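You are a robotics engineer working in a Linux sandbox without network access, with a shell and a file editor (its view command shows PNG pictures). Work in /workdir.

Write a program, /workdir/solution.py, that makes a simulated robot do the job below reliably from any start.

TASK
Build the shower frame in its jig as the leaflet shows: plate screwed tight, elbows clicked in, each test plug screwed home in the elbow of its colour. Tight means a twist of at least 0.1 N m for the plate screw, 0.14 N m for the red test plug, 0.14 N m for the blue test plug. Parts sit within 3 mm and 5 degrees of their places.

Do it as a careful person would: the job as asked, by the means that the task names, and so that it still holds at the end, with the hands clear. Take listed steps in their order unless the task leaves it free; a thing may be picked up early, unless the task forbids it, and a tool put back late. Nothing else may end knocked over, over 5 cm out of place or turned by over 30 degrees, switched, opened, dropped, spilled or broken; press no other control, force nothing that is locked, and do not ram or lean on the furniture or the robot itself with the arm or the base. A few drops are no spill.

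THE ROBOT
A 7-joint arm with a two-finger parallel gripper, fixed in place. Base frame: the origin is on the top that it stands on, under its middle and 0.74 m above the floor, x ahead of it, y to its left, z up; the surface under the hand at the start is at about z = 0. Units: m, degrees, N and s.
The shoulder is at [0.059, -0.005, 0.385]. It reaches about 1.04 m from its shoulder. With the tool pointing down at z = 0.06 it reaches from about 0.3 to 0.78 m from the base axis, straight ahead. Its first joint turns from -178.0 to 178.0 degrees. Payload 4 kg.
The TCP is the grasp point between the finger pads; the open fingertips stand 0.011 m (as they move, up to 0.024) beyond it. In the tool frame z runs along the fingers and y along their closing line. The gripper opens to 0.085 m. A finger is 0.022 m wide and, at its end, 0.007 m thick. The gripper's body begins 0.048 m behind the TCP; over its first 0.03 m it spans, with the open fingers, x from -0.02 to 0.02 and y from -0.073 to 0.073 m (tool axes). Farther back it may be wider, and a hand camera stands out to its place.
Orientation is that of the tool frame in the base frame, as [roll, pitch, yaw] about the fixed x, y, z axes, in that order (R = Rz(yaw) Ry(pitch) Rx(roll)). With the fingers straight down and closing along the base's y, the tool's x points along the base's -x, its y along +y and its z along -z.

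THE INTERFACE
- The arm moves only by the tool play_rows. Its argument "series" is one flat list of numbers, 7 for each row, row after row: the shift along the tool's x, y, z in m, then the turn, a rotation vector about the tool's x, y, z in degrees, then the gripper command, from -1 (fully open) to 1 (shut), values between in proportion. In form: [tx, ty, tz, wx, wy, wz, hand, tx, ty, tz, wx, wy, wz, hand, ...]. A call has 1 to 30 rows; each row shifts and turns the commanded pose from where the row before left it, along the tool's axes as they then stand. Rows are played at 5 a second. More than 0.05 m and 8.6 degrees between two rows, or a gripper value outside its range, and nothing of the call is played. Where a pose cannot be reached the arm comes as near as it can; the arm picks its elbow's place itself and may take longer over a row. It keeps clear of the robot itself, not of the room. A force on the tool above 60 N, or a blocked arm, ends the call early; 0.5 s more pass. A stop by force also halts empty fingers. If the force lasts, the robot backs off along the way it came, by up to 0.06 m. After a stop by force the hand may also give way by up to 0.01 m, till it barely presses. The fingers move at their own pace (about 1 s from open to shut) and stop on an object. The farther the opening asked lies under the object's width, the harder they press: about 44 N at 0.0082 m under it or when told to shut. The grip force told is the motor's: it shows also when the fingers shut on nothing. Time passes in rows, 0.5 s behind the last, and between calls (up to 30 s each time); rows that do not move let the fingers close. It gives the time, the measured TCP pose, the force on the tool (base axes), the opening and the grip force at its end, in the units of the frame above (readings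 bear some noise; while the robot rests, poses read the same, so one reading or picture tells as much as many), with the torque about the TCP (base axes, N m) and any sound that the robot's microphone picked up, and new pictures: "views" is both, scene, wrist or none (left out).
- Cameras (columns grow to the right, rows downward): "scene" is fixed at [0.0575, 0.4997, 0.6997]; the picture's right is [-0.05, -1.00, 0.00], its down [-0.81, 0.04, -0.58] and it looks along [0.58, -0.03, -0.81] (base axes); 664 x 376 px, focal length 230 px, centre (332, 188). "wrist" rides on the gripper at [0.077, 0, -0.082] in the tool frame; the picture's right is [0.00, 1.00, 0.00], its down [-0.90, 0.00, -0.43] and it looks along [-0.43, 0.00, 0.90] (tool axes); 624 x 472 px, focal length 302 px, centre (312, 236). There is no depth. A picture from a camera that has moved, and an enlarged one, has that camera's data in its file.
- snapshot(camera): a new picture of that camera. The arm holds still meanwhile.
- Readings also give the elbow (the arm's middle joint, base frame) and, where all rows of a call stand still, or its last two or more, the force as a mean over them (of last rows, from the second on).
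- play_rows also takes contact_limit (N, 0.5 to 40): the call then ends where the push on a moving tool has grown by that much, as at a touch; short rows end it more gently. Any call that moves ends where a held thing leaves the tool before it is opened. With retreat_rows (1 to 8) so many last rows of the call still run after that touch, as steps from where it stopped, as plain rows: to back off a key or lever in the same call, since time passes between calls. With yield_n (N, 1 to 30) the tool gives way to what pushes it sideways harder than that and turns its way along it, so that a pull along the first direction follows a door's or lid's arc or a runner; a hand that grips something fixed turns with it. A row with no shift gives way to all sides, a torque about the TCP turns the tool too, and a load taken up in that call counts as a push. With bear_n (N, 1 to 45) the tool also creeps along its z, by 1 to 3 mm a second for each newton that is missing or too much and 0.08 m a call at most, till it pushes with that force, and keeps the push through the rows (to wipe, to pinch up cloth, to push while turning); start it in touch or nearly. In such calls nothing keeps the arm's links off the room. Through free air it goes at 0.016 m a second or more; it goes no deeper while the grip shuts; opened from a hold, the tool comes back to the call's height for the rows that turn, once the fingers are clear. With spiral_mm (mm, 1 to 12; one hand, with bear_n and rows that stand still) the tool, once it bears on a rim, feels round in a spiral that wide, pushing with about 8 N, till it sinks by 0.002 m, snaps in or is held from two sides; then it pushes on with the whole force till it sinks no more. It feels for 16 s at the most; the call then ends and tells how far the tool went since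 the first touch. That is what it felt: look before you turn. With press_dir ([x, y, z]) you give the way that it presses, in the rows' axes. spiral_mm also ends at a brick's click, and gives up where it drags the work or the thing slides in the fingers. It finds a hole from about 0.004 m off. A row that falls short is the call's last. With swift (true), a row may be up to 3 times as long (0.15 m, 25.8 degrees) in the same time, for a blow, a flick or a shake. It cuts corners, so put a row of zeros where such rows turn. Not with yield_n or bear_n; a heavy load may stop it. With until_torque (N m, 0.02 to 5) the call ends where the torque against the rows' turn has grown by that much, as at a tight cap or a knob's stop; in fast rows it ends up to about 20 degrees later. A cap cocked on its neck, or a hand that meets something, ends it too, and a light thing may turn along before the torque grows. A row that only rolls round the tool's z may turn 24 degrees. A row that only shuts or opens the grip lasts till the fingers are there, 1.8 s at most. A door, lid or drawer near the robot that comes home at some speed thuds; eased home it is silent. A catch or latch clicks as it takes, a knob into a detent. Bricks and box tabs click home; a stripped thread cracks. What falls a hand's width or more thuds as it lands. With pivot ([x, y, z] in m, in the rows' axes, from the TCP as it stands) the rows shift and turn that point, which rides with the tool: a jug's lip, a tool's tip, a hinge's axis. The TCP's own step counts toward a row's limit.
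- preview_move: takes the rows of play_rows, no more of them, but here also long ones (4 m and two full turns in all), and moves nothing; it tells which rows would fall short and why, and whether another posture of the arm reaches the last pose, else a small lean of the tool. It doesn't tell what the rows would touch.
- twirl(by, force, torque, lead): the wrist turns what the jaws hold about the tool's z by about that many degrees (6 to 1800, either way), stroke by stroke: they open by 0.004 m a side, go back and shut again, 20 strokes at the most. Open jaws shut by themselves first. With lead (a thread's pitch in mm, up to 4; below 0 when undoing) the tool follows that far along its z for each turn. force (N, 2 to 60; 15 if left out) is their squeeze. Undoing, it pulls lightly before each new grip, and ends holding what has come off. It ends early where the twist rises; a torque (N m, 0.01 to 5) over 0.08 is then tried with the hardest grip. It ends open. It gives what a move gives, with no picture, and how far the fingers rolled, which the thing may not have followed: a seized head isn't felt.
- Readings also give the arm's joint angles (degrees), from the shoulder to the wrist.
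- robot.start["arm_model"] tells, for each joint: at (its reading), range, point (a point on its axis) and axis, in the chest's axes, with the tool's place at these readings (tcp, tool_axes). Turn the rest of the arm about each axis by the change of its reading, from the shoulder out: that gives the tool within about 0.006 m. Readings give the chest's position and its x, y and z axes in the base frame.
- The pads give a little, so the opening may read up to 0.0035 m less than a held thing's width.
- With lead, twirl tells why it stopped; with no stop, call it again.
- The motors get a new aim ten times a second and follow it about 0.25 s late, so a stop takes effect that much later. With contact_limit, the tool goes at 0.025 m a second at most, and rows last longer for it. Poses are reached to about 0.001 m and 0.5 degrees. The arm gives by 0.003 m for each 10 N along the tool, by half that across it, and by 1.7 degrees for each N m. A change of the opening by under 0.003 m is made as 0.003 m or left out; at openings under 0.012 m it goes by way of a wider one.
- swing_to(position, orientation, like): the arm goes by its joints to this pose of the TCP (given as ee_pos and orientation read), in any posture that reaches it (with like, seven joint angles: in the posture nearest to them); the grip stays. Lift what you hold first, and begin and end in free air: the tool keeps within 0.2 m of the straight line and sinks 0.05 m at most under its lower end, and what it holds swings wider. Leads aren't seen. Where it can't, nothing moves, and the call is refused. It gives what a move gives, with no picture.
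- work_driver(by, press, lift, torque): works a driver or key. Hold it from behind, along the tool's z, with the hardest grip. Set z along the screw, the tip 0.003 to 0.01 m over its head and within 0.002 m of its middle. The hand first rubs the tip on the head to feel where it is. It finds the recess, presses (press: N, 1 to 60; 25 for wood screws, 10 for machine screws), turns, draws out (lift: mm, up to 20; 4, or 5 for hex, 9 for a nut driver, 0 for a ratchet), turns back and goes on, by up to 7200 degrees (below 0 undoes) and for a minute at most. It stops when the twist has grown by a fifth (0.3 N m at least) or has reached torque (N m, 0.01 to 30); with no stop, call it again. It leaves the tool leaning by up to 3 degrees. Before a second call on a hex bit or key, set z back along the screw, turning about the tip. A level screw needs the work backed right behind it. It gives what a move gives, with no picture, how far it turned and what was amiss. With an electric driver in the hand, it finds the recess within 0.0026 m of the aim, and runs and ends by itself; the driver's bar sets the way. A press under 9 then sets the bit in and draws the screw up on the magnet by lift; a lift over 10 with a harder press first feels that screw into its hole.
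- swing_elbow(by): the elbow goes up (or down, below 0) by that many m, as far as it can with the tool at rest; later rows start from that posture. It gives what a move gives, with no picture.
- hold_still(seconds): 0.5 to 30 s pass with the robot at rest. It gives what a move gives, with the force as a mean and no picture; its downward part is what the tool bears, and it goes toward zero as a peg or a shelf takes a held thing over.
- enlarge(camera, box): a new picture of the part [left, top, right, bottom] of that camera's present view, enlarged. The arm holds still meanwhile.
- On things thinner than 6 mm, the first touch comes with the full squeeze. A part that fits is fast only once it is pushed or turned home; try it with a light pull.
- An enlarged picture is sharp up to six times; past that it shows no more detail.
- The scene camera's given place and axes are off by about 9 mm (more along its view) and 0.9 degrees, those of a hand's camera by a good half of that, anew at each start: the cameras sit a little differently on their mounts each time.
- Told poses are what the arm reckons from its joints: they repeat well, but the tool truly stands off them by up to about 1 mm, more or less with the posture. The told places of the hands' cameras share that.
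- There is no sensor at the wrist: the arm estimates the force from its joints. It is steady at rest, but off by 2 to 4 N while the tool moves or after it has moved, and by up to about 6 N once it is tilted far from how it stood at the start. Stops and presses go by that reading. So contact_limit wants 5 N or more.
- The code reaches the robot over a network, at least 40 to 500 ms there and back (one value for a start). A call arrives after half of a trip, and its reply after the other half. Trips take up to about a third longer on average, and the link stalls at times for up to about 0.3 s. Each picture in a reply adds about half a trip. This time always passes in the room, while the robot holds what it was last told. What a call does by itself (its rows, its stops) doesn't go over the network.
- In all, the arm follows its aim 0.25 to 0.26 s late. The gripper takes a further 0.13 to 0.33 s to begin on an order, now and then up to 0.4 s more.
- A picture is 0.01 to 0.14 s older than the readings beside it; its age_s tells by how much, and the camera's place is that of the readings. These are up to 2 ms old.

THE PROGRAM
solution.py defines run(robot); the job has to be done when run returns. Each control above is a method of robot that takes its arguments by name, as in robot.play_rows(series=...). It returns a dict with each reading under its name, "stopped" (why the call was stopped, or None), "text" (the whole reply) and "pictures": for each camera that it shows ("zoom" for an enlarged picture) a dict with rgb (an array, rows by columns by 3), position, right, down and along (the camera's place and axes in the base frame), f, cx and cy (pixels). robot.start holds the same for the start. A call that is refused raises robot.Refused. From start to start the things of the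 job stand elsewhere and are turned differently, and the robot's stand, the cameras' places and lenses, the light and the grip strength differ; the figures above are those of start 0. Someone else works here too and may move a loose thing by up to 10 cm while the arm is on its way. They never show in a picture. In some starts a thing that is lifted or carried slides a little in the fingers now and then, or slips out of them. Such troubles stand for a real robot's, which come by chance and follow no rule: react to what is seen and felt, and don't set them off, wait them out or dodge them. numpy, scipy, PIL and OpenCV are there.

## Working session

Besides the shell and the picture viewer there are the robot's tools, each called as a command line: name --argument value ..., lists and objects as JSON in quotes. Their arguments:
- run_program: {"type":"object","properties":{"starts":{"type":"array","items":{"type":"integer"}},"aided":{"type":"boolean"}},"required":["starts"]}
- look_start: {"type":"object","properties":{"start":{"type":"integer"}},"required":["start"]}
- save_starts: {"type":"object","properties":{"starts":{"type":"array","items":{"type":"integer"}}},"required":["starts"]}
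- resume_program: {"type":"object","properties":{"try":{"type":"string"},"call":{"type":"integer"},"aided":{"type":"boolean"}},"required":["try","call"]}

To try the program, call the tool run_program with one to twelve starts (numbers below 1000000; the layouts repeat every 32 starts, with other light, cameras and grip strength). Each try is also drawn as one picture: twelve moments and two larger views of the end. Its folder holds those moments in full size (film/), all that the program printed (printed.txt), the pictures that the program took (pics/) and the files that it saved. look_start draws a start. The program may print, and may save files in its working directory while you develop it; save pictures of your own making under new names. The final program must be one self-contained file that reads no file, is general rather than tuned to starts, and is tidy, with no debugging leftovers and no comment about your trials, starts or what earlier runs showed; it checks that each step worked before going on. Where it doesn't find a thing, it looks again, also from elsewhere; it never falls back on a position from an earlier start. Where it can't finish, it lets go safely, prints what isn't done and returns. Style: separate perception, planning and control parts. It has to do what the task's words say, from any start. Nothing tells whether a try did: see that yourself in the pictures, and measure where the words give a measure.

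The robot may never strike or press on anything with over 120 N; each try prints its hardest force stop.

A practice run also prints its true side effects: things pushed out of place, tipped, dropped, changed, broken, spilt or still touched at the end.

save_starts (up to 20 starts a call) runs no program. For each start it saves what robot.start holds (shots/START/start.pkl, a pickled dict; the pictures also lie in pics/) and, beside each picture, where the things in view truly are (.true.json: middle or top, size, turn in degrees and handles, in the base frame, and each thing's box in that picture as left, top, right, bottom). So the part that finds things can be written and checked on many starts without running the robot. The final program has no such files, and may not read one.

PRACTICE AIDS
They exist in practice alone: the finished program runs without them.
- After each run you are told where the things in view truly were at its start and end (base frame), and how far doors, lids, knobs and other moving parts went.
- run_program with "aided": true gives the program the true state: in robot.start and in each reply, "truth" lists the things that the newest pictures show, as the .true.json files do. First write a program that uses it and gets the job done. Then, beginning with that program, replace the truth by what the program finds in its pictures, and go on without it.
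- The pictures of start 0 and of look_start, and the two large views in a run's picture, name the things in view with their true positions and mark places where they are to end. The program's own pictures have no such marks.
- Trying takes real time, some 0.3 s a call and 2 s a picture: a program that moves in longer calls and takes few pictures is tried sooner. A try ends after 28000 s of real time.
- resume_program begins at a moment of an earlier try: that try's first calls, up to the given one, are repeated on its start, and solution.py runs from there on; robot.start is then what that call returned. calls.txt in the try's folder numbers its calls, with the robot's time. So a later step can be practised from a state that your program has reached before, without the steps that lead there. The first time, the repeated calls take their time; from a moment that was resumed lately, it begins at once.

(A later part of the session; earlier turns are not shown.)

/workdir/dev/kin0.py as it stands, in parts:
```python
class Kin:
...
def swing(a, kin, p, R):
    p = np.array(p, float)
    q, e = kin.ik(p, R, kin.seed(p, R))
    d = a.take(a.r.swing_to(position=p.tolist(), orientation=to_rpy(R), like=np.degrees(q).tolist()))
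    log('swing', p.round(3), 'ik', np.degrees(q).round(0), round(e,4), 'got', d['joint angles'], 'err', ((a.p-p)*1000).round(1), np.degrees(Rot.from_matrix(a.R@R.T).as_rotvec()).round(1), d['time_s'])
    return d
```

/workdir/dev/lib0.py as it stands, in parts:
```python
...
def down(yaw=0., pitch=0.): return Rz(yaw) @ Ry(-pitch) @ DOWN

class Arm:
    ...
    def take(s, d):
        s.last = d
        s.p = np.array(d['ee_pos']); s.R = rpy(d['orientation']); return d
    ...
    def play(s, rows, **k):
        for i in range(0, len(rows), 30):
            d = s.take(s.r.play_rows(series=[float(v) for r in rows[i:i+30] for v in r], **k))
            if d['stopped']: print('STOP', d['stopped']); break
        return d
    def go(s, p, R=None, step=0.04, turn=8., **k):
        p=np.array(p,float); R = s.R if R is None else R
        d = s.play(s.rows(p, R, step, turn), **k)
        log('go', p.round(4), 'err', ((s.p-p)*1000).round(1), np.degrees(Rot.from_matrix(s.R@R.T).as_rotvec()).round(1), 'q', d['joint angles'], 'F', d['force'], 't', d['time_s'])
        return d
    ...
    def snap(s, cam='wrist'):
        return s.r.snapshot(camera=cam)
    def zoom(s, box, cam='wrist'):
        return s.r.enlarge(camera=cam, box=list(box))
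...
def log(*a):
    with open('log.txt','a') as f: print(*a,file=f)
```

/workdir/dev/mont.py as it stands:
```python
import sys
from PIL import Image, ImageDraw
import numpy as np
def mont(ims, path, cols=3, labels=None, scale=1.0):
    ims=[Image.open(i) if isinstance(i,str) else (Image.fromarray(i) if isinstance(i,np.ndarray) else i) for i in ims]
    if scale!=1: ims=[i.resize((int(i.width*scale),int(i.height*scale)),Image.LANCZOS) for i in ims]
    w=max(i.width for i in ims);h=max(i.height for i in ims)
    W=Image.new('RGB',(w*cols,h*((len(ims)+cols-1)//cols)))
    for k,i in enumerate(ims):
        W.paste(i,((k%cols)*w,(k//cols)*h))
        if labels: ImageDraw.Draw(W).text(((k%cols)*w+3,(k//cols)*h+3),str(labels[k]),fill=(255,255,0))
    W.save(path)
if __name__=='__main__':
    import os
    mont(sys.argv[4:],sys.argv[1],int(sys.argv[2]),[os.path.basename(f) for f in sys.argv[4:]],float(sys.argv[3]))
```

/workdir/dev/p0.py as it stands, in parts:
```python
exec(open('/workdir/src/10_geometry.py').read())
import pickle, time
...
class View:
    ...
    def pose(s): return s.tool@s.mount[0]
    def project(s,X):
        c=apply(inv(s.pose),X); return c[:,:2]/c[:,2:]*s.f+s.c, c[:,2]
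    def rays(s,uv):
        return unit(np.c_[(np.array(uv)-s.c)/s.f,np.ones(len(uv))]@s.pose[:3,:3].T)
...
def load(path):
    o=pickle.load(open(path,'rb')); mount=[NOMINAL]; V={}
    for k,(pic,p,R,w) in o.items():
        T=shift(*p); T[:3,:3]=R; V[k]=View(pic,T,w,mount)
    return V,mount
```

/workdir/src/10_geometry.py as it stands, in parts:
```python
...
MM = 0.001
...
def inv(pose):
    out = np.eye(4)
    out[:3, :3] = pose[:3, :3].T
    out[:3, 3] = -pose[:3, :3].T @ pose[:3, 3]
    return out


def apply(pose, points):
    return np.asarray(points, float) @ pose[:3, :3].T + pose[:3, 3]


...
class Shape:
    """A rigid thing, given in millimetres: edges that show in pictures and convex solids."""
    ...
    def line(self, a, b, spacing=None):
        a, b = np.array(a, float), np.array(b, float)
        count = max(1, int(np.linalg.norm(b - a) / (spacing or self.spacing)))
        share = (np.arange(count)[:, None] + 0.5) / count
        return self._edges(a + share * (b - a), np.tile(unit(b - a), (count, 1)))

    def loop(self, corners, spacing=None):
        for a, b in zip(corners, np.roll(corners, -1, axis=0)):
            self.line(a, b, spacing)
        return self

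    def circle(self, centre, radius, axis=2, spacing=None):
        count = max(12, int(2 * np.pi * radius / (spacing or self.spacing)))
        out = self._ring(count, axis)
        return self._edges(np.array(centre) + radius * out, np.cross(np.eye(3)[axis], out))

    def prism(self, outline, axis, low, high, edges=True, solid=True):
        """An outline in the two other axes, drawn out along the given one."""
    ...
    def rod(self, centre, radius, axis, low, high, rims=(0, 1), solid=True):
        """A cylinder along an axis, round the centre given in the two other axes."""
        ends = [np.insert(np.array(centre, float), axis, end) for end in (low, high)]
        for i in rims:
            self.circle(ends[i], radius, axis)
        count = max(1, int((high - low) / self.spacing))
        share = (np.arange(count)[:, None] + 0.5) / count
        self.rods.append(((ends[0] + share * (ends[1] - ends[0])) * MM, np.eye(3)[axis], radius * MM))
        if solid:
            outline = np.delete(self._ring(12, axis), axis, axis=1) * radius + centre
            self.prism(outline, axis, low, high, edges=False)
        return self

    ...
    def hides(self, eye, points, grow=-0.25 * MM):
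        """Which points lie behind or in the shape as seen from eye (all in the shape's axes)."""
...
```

View /tmp/a.png

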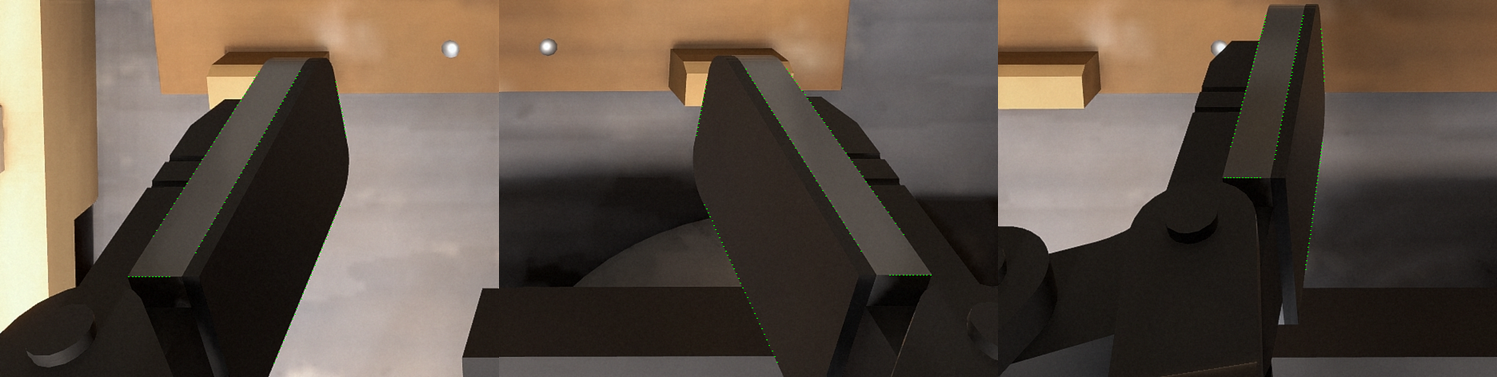

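View /tmp/b.png

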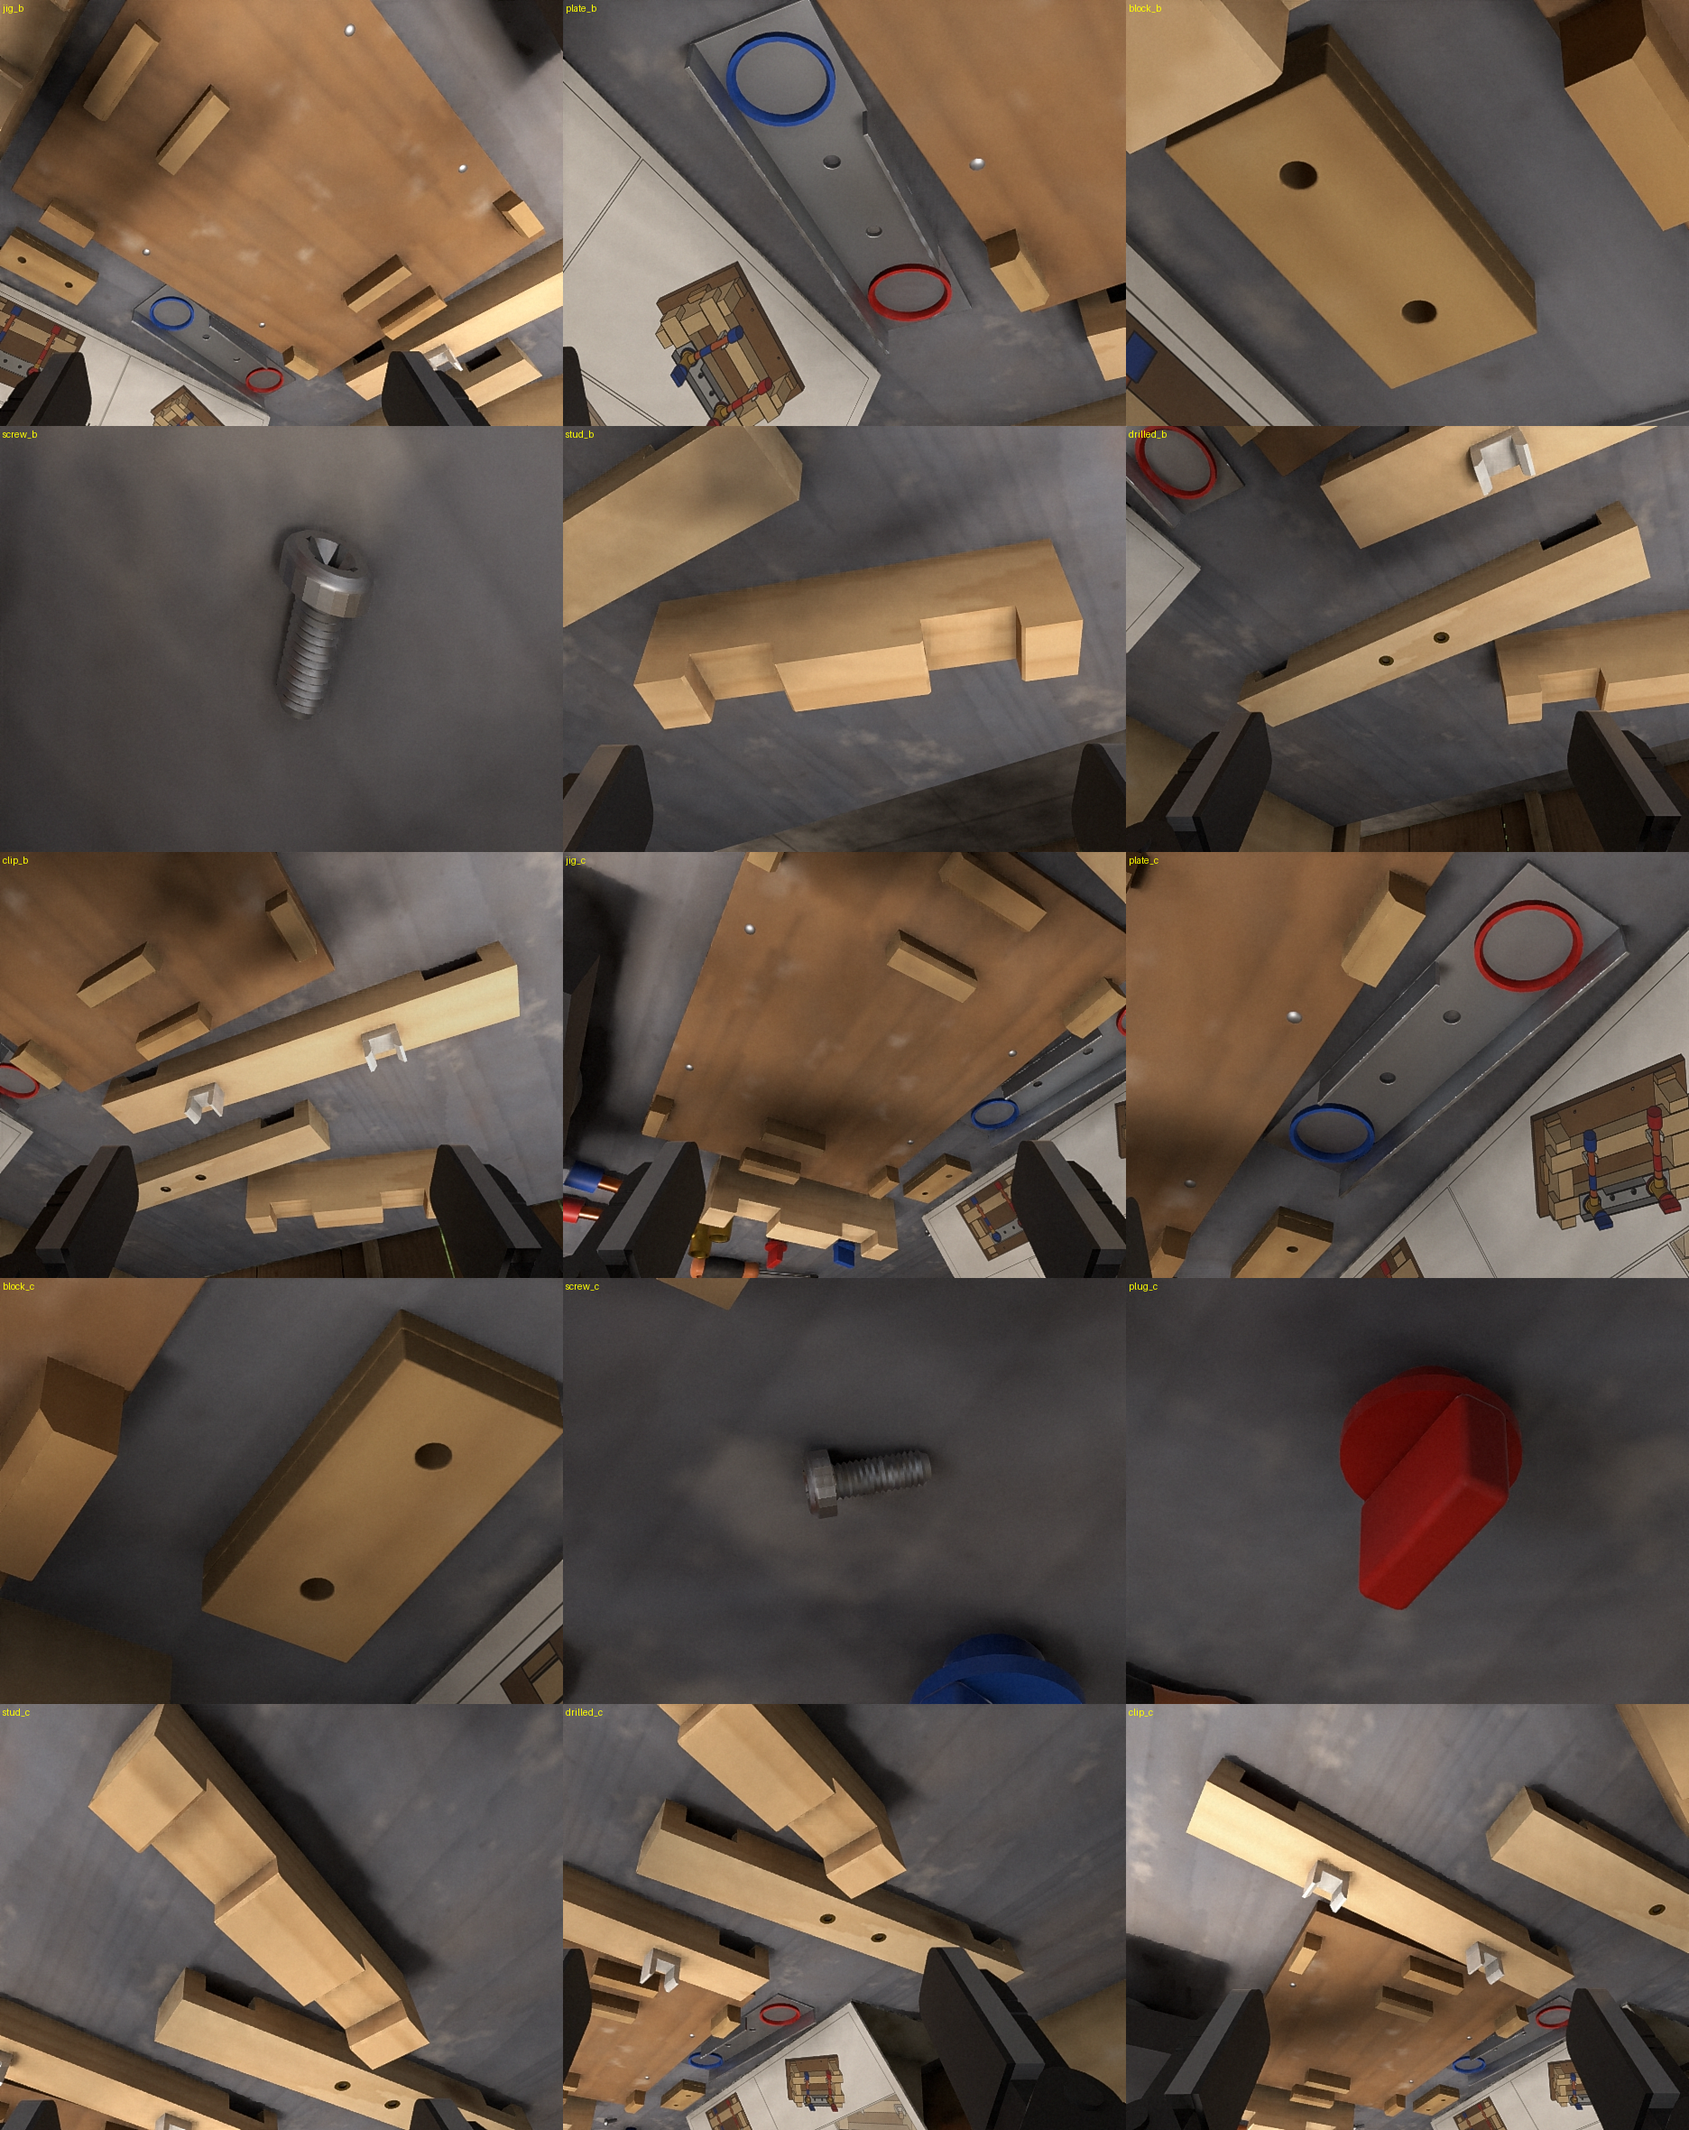

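```bash
cd /workdir/dev; rm -f /tmp/a.png /tmp/b.png; sed -i 's|int(np.linalg.norm(b - a) / (spacing or self.spacing))|round(np.linalg.norm(b - a) / (spacing or self.spacing))|; s|int((high - low) / self.spacing)|round((high - low) / self.spacing)|' ../src/10_geometry.py
python3 - <<'EOF'
s=open('p0.py').read()
s=s.replace("exec(open('/workdir/src/10_geometry.py').read())","exec(open('/workdir/src/10_geometry.py').read().replace('count = max(1, round(','count = max(1, round(0.0137+'))")
open('p0.py','w').write(s)
EOF
python3 m3.py 2>&1 | grep -v -i "warn\|nanmed" | tail -n +8
```

```text
stud
pose [274.309 603.463  -0.025] -18.59 [0. 0.] support 0.81 769 rms 0.06
   L=110.09, W=19.11, c=60.03, n=22.97, D=46.99, ch=1.47, cz=1.63
drilled
pose [423.236 497.472   0.211] 0.63 [0. 0.] support 0.74 995 rms 0.11
   L=169.84, W=22.60, c=134.81, n=19.29, D=15.63, ix=24.98, r1=5.92, r2=3.30
insert
pose [423.149 497.918  -0.044] 0.58 [0. 0.] support 0.96 118 rms 0.03
   ix=25.04, r1=6.16, r2=3.39
clip
pose [233.589 396.456   0.187] 174.0 [0. 0.] support 0.84 235 rms 0.06
   ow=13.05, iw=7.95, tw=10.95, cy=8.09, b=40.97, k=52.72, top=57.01
plate
pose [467.221 235.422   0.   ] -96.89 [0. 0.] support 0.5 4665 rms 0.16
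   L=103.40, W=25.88, T=3.10, H=18.90, ft=2.31, sl=45.58, hx=24.91, hr=3.89, rx=74.88, r1=18.71, r2=22.05, rh=6.97
elbow
pose [ 286.971 -216.063    0.   ] -178.21 [0. 0.] support 0.63 2053 rms 0.14
   fr=17.93, fh=4.04, br=13.71, H=40.05, ir=11.07, pz=13.74, nr=9.15, nl=31.87, pr=7.48, s0=49.76, s1=84.92, c0=149.82, c1=179.81, cr=13.94
```

View /tmp/a.png

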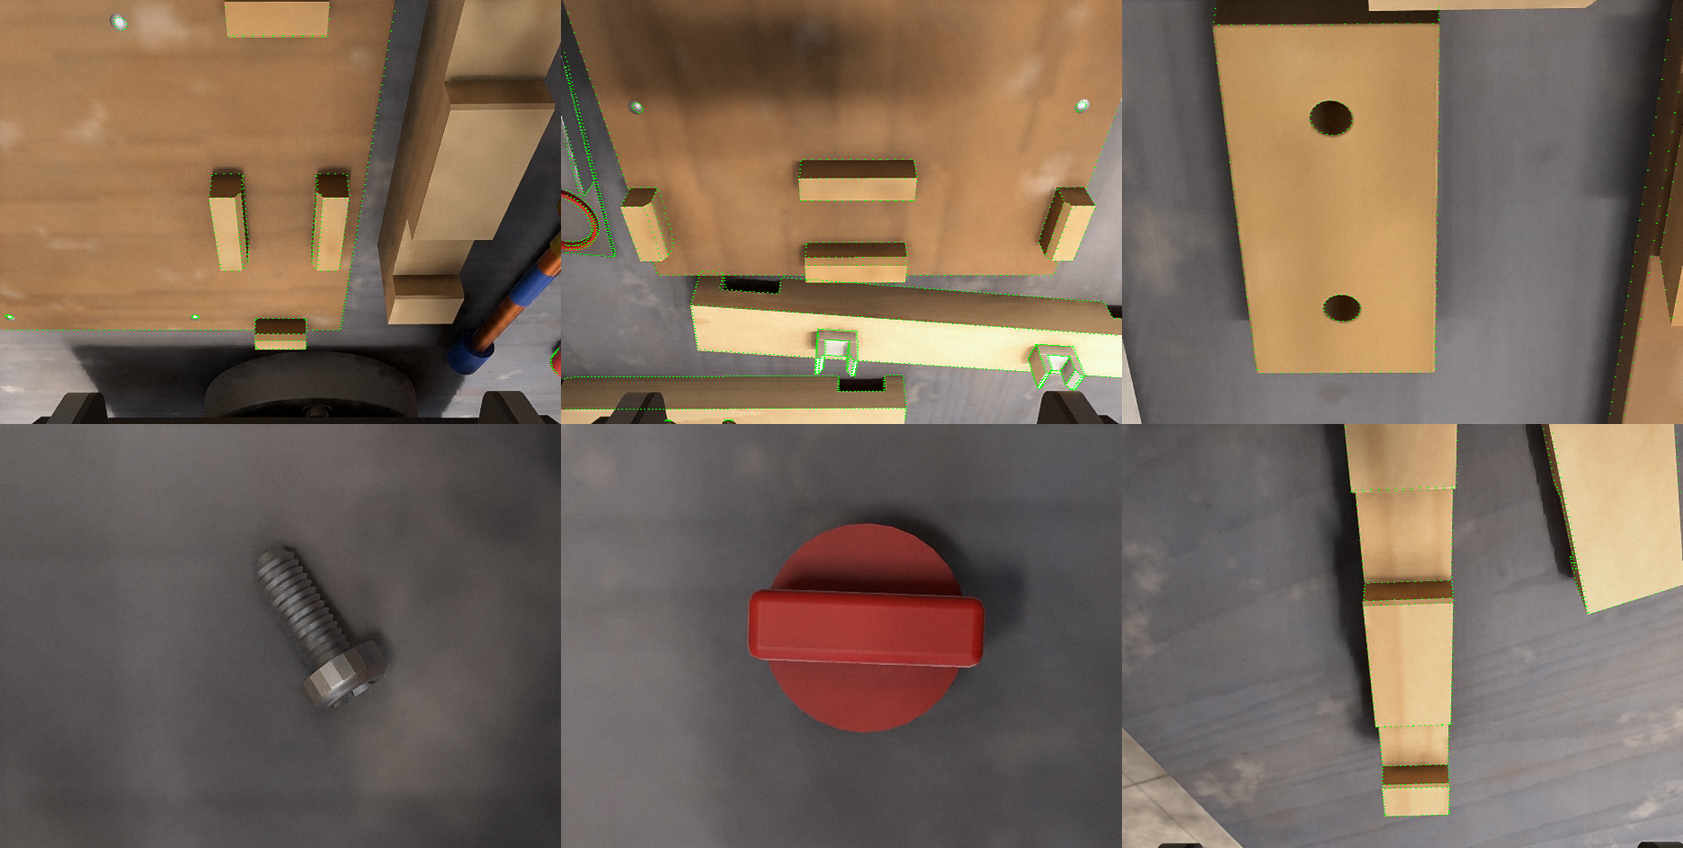

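View /tmp/b.png

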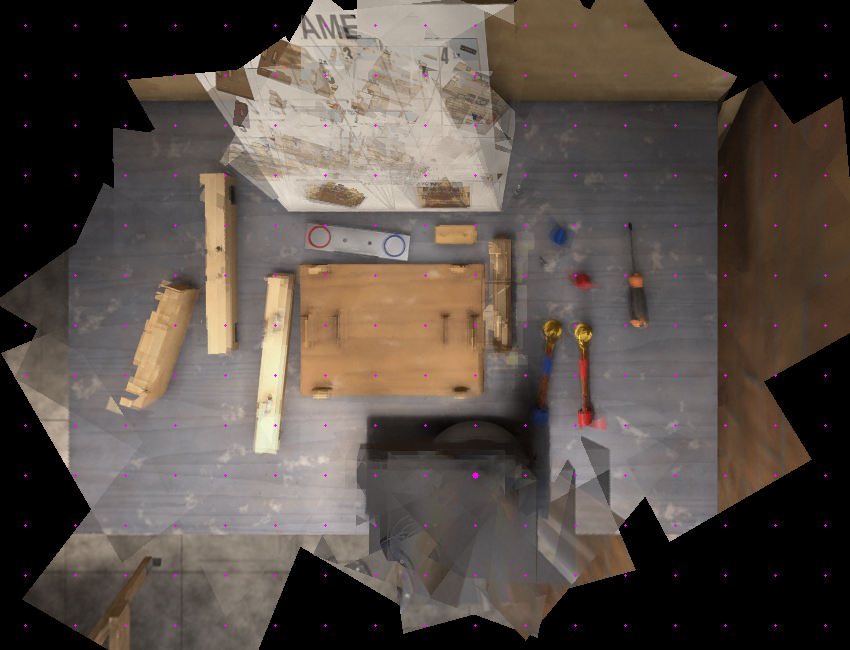

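```bash
cd /workdir
cat > src/20_parts.py <<'EOF'


# =============================================================================
# The kit: shapes in millimetres, each standing on z = 0, and where they belong
# =============================================================================

SIDES = (-1, 1)


def jig_shape():
    shape = Shape(4).box((-128, 128), (-182, 182), (0, 15))
    for stud, s in itertools.product((-135, 135), SIDES):
        stop = [(0, 15), (0, 29), (3, 33), (16, 33), (16, 15)]
        shape.prism([(stud + s * (19.8 + a), z) for a, z in stop], 0, -30, 30)
        shape.prism([(s * (110.8 + a), z) for a, z in stop], 1, stud - 19, stud + 19)
    return shape


def stand_shape():
    """The block with two holes, in which a screw can be stood upright."""
    shape = Shape(2).box((-40, 40), (-18, 18), (0, 15))
    return shape.circle((-22, 0, 15), 3.5, spacing=0.7).circle((22, 0, 15), 3.5, spacing=0.7)


def stud_shape():
    housing = [(24.5, 63), (23, 61.4), (23, 47), (-23, 47), (-23, 61.4), (-24.5, 63)]
    outline = [(-110, 0), (110, 0), (110, 63), *[(at + x, z) for at in (60, -60) for x, z in housing], (-110, 63)]
    shape = Shape().prism(outline, 1, -19, 19, solid=False).box((-110, 110), (-19, 19), (0, 47), False)
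    for x in ((-110, -84), (-36, 36), (84, 110)):
        shape.box(x, (-19, 19), (0, 63), False)
    return shape


def noggin_shape():
    notch = [(19.4, 0), (19.4, 16), (-19.4, 16), (-19.4, 0)]
    outline = [(-170, 32), (170, 32), (170, 0), *[(at + x, z) for at in (135, -135) for x, z in notch], (-170, 0)]
    shape = Shape().prism(outline, 1, -22.5, 22.5, solid=False).box((-170, 170), (-22.5, 22.5), (16, 32), False)
    for x in ((-170, -154.4), (-115.6, 115.6), (154.4, 170)):
        shape.box(x, (-22.5, 22.5), (0, 32), False)
    return shape


def with_inserts(shape):
    for x, radius in itertools.product((-25, 25), (3.3, 6.05)):
        shape.circle((x, 0, 32), radius, spacing=1)
    return shape


def with_clips(shape):
    shape.spacing = 2
    jaw = [(13, 32), (13, 57), (11, 57), (8, 52.7), (8, 41)]
    for at in (-75, 75):
        outline = [(at + x, z) for x, z in jaw] + [(at - x, z) for x, z in jaw[::-1]]
        shape.prism(outline, 1, -8, 8, solid=False).box((at - 13, at + 13), (-8, 8), (32, 41), False)
        for s in SIDES:
            shape.prism([(at + s * x, z) for x, z in jaw[:4] + [(8, 32)]], 1, -8, 8, edges=False)
    return shape


def plate_shape():
    """The blue ring lies towards +x, the long flange towards +y."""
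    shape = Shape(2.5).box((-103.7, 103.7), (-26, 26), (0, 3))
    shape.box((-103.7, 103.7), (23.8, 26), (3, 19)).box((-45.3, 45.3), (-26, -23.8), (3, 19))
    for s in SIDES:
        shape.circle((s * 25, 0, 3), 3.95, spacing=0.8)
        for radius in (18.75, 22):
            shape.circle((s * 75, 0, 7), radius, spacing=2)
    return shape


def screw_shape():
    """The head sits on z = 0 and the shank hangs below it."""
    shape = Shape(0.4).rod((0, 0), 5.45, 2, 0, 3.3).rod((0, 0), 2.8, 2, -15.2, 0, ())
    return shape.circle((0, 0, 4.2), 4.6).circle((0, 0, -16), 2.2)


def elbow_shape():
    """The socket stands on the origin and the tail runs along +x."""
    shape = Shape(2).rod((0, 0), 18, 2, 0, 4).rod((0, 0), 13.8, 2, 4, 40, (1,)).circle((0, 0, 40), 11)
    shape.rod((0, 14), 9.1, 0, 14, 32, (1,)).rod((0, 14), 7.5, 0, 32, 150, ()).rod((0, 14), 14, 0, 150, 180)
    return shape.circle((50, 0, 14), 7.55, 0).circle((85, 0, 14), 7.55, 0)


def plug_shape():
    """The wing runs along x."""
    shape = Shape(1.2).rod((0, 0), 10.3, 2, 0, 12.3, (0,)).rod((0, 0), 16, 2, 12.3, 16.5)
    return shape.box((-16.7, 16.7), (-4.8, 4.8), (16.5, 37))


def leaflet_shape():
    """The leaflet leans back along +x from its foot at the origin."""
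    shape = Shape(8).loop([(0, -210, 1), (0, 210, 1), (190, 210, 265), (190, -210, 265)])
    return shape.prism([(0, 0), (195, 0), (195, 267), (188, 267), (0, 3)], 1, -210, 210, edges=False)


def driver_shape():
    return Shape().box((-110, 0), (-17, 17), (0, 32), False).box((0, 110), (-5, 5), (0, 18), False)


def fingertip(opening):
    """How far the fingertips stand beyond the TCP at an opening."""
    return MM * float(np.interp(opening / MM, (0, 11, 30, 50, 60, 70, 78, 85),
                                (24.3, 24.2, 23.3, 20.8, 18.8, 16.2, 13.6, 11)))


def hand_shape(opening):
    """The gripper in the tool frame, as far as the hand's camera can see it."""
    half, tip = opening / MM / 2, fingertip(opening) / MM
    shape = Shape().box((-20, 20), (-40, 40), (-80, -48), False)
    for s in SIDES:
        pad = [(-11, tip - 38), (11, tip - 38), (11, tip - 3), (8, tip), (-8, tip), (-11, tip - 3)]
        shape.prism(pad, 1, *sorted((s * half, s * (half + 6.8))), edges=False)
        back = [(0, tip - 12), (13, tip - 12), (17, tip - 20), (28, tip - 46), (28, tip - 58), (0, tip - 58)]
        shape.prism([(s * (half + y), z) for y, z in back], 0, -9, 9, edges=False)
        link = [(half, tip - 50), (half + 2, tip - 38), (half + 14, tip - 38), (half + 32, tip - 54),
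                (min(half + 44, 73), -70), (5, -80)]
        shape.prism([(s * y, z) for y, z in link], 0, -20, 20, edges=False)
    return shape


def pad_edges(opening):
    """The crisp edges of the two finger pads in the tool frame."""
    shape, half, tip = Shape(0.8), opening / MM / 2, fingertip(opening) / MM
    for s in SIDES:
        shape.line((-11, s * half, tip - 30), (-11, s * half, tip - 6))
        shape.line((-5, s * half, tip), (5, s * half, tip))
        shape.line((11, s * (half + 1.52), tip - 35), (11, s * (half + 1.52), tip - 6))
        shape.line((11, s * (half + 6.53), tip - 33), (11, s * (half + 6.53), tip - 6))
        shape.line((11, s * (half + 2.5), tip - 37.5), (11, s * (half + 6), tip - 37.5), 0.3)
    return shape
EOF
cat > dev/e5.py <<'EOF'
def run(robot):
    a = Arm(robot); kin = Kin(robot.start)
    out = {}
    def keep(name,d):
        out[name]=(list(d['pictures'].values())[0], a.p.copy(), a.R.copy(), a.last['gripper_width'])
    a.go([a.p[0],a.p[1],0.33])
    p=np.array([0.3,0.42,0.36])
    swing(a,kin,p,down(230))
    s=robot.start['pictures']['scene']
    def scene(name,c):
        d=c-s['position']; z=d@s['along']; u=332+s['f']*(d@s['right'])/z; v=188+s['f']*(d@s['down'])/z
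        u=np.clip(u,150,664-150); v=np.clip(v,85,376-85)
        keep(name,a.zoom([int(u-150),int(v-85),int(u+150),int(v+85)],'scene'))
    for yaw in (270,180,90+45):
        a.go([0.45,0.5,0.36],down(yaw)); a.play([[0]*6+[-1]]*2); scene(f'h{yaw}',a.p+[0,0,0.07])
    a.go([0.45,0.5,0.36],down(180))
    d=robot.swing_elbow(by=0.2); a.take(d); log(d['text'])
    a.go([0.4,0.0,0.3],down(180))
    d=robot.swing_elbow(by=0.2); a.take(d); log(d['text'])
    a.go([0.35,0.1,0.35],down(200,10));  a.play([[0]*6+[-1]]*2); keep('base0',a.snap())
    a.go([0.25,0.35,0.35],down(250,10));  a.play([[0]*6+[-1]]*2); keep('base1',a.snap())
    a.go([0.4,0.0,0.35],down(180,10))
    a.go([0.25,-0.25,0.35],down(120,10));  a.play([[0]*6+[-1]]*2); keep('base2',a.snap())
    pickle.dump(out, open('shots.pkl','wb'))
EOF
cd dev; cat lib0.py kin0.py e5.py > ../solution.py
```

```text
(no output)
```

run_program --starts '[0]'

```text
start 0: the program ran to its end; ended at 41 s after 25 calls; force stops 0; side effects: none; picture: runs/008_start0/film.png
truly, at the start (base frame, m): housed stud middle [0.274, 0.603, 0.032], turned -19.0 degrees; housed stud middle [0.362, -0.053, 0.032], turned -180.0 degrees; drilled noggin middle [0.423, 0.498, 0.016], turned 1.0 degrees; clip noggin middle [0.234, 0.396, 0.029], turned 174.0 degrees; mixer plate middle [0.467, 0.235, 0.01], turned -97.0 degrees; plate screw middle [0.569, -0.085, 0.004], turned -20.0 degrees; red elbow tail middle [0.206, -0.218, 0.02], turned -88.0 degrees; red test plug middle [0.39, -0.211, 0.019], turned -92.0 degrees; plate screw middle [0.429, -0.133, 0.004], turned -22.0 degrees; blue elbow tail middle [0.214, -0.143, 0.02], turned -99.0 degrees; blue test plug middle [0.475, -0.167, 0.019], turned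 -16.0 degrees; leaflet middle [0.623, 0.16, 0.133], turned -90.0 degrees
truly, at the end (base frame, m): housed stud middle [0.274, 0.603, 0.032], turned -19.0 degrees; housed stud middle [0.362, -0.053, 0.032], turned -180.0 degrees; drilled noggin middle [0.423, 0.498, 0.016], turned 1.0 degrees; clip noggin middle [0.234, 0.396, 0.029], turned 174.0 degrees; mixer plate middle [0.467, 0.235, 0.01], turned -97.0 degrees; plate screw middle [0.569, -0.085, 0.004], turned -20.0 degrees; red elbow tail middle [0.206, -0.218, 0.02], turned -88.0 degrees; red test plug middle [0.39, -0.211, 0.019], turned -92.0 degrees; plate screw middle [0.429, -0.133, 0.004], turned -22.0 degrees; blue elbow tail middle [0.214, -0.143, 0.02], turned -99.0 degrees; blue test plug middle [0.475, -0.167, 0.019], turned -16.0 degrees; orange screwdriver middle [0.403, -0.315, 0.015], turned 5.0 degrees
```

```bash
cd /workdir/dev; grep -v "^chest\|^grip\|^torque\|^force" ../runs/008_start0/log.txt | tail -18 | cut -c1-170; cat > m4.py <<'EOF'
from p0 import *
exec(open('../src/20_parts.py').read())
V,mount=load('../runs/008_start0/shots.pkl'); mount[0]=pickle.load(open('mount0.pkl','rb'))
o=pickle.load(open('../runs/008_start0/shots.pkl','rb'))
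ims=[]
for k in ('h270','h180','h135'):
    pic=o[k][0]; v=V[k]; im=pic['rgb'].copy()
    def pr(X):
        d=apply(v.tool,np.array(X)*MM)-pic['position']; return (np.c_[d@pic['right'],d@pic['down']]/(d@pic['along'])[:,None]*pic['f']+[pic['cx'],pic['cy']]).astype(int)
    for x in range(-100,101,50):
        for z in range(-250,1,50): cv2.circle(im,tuple(pr([(x,0,z)])[0]),3 if x==0 else 2,(0,255,0) if x>=0 else (255,0,0),-1)
    for y in (-100,-50,50,100):
        for z in range(-250,1,50): cv2.circle(im,tuple(pr([(0,y,z)])[0]),2,(255,0,255),-1)
    cv2.circle(im,tuple(pr([(77,0,-82)])[0]),4,(255,255,0),-1)
    ims.append(im)
for k in ('base0','base1','base2'):
    v=V[k]; im=v.rgb.copy()
    for x in np.arange(-0.15,0.16,0.05):
        for y in np.arange(-0.15,0.26,0.05):
            cv2.circle(im,tuple(v.project([(x,y,0.1)])[0][0].astype(int)),3 if abs(x)+abs(y)<0.01 else 1,(0,255,0),-1)
    g=np.mgrid[0:472:4,0:624:4][::-1].reshape(2,-1).T
    h=hand_shape(v.opening).hides(mount[0][:3,3],apply(inv(v.tool),v.pose[:3,3]+v.rays(g)),0.0)
    if k=='base0': im[g[h,1],g[h,0]]=(255,0,0)
    ims.append(im)
mont(ims,'/tmp/a.png',3,None,0.9)
EOF
python3 m4.py
```

```text
go [0.45 0.5  0.36] err [0.3 0.1 0.2] [-0.1 -0.1 -0. ] q [53.9, 49.5, 6.4, 38.4, -4.8, 92.3, -49.9] F [0.8, 0.6, 0.3] t 20.9
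time_s: 21.9
ee_pos: [0.4501, 0.5003, 0.3603]
orientation: [179.9, -0.1, -0.1]
joint angles: [54.0, 49.5, 6.5, 38.4, -4.8, 92.3, -50.1]
elbow: [0.2531, 0.256, 0.6579]
out of reach, approached as far as the arm can: row 1
go [0.4 0.  0.3] err [ 2.1  0.4 -0.9] [ 0.2 -0.   0. ] q [12.7, 12.3, 15.6, 114.7, -4.4, 53.6, 5.2] F [0.7, -0.5, -0.2] t 25.9
time_s: 26.7
ee_pos: [0.4021, 0.0003, 0.2991]
orientation: [-179.8, 0.0, 0.0]
joint angles: [12.7, 12.3, 15.6, 114.7, -4.4, 53.6, 5.2]
elbow: [0.1501, 0.015, 0.7961]
out of reach, approached as far as the arm can: row 1
go [0.35 0.1  0.35] err [-0.5 -1.  -0.9] [-0.1  0.1 -0.2] q [24.4, 10.9, 6.5, 106.3, -0.8, 72.9, 2.3] F [1.1, 0.3, -0.6] t 28.8
go [0.25 0.35 0.35] err [-1.2 -1.2  1.4] [0.3 0.1 0.3] q [54.2, 22.7, -11.6, 89.7, 5.2, 77.9, 3.4] F [1.2, -1.3, 0.0] t 32.7
go [0.4  0.   0.35] err [ 1.1 -1.5  0.4] [ 0.2  0.  -0. ] q [11.6, 15.3, 15.6, 100.6, -3.8, 74.7, 5.1] F [-0.1, -1.0, 0.0] t 37.1
go [ 0.25 -0.25  0.35] err [-0.1  1.1  1.9] [-0.2  0.1  0. ] q [-18.6, 13.4, 43.3, 106.0, -8.9, 74.3, 5.1] F [1.5, -0.4, -0.6] t 39.5
```

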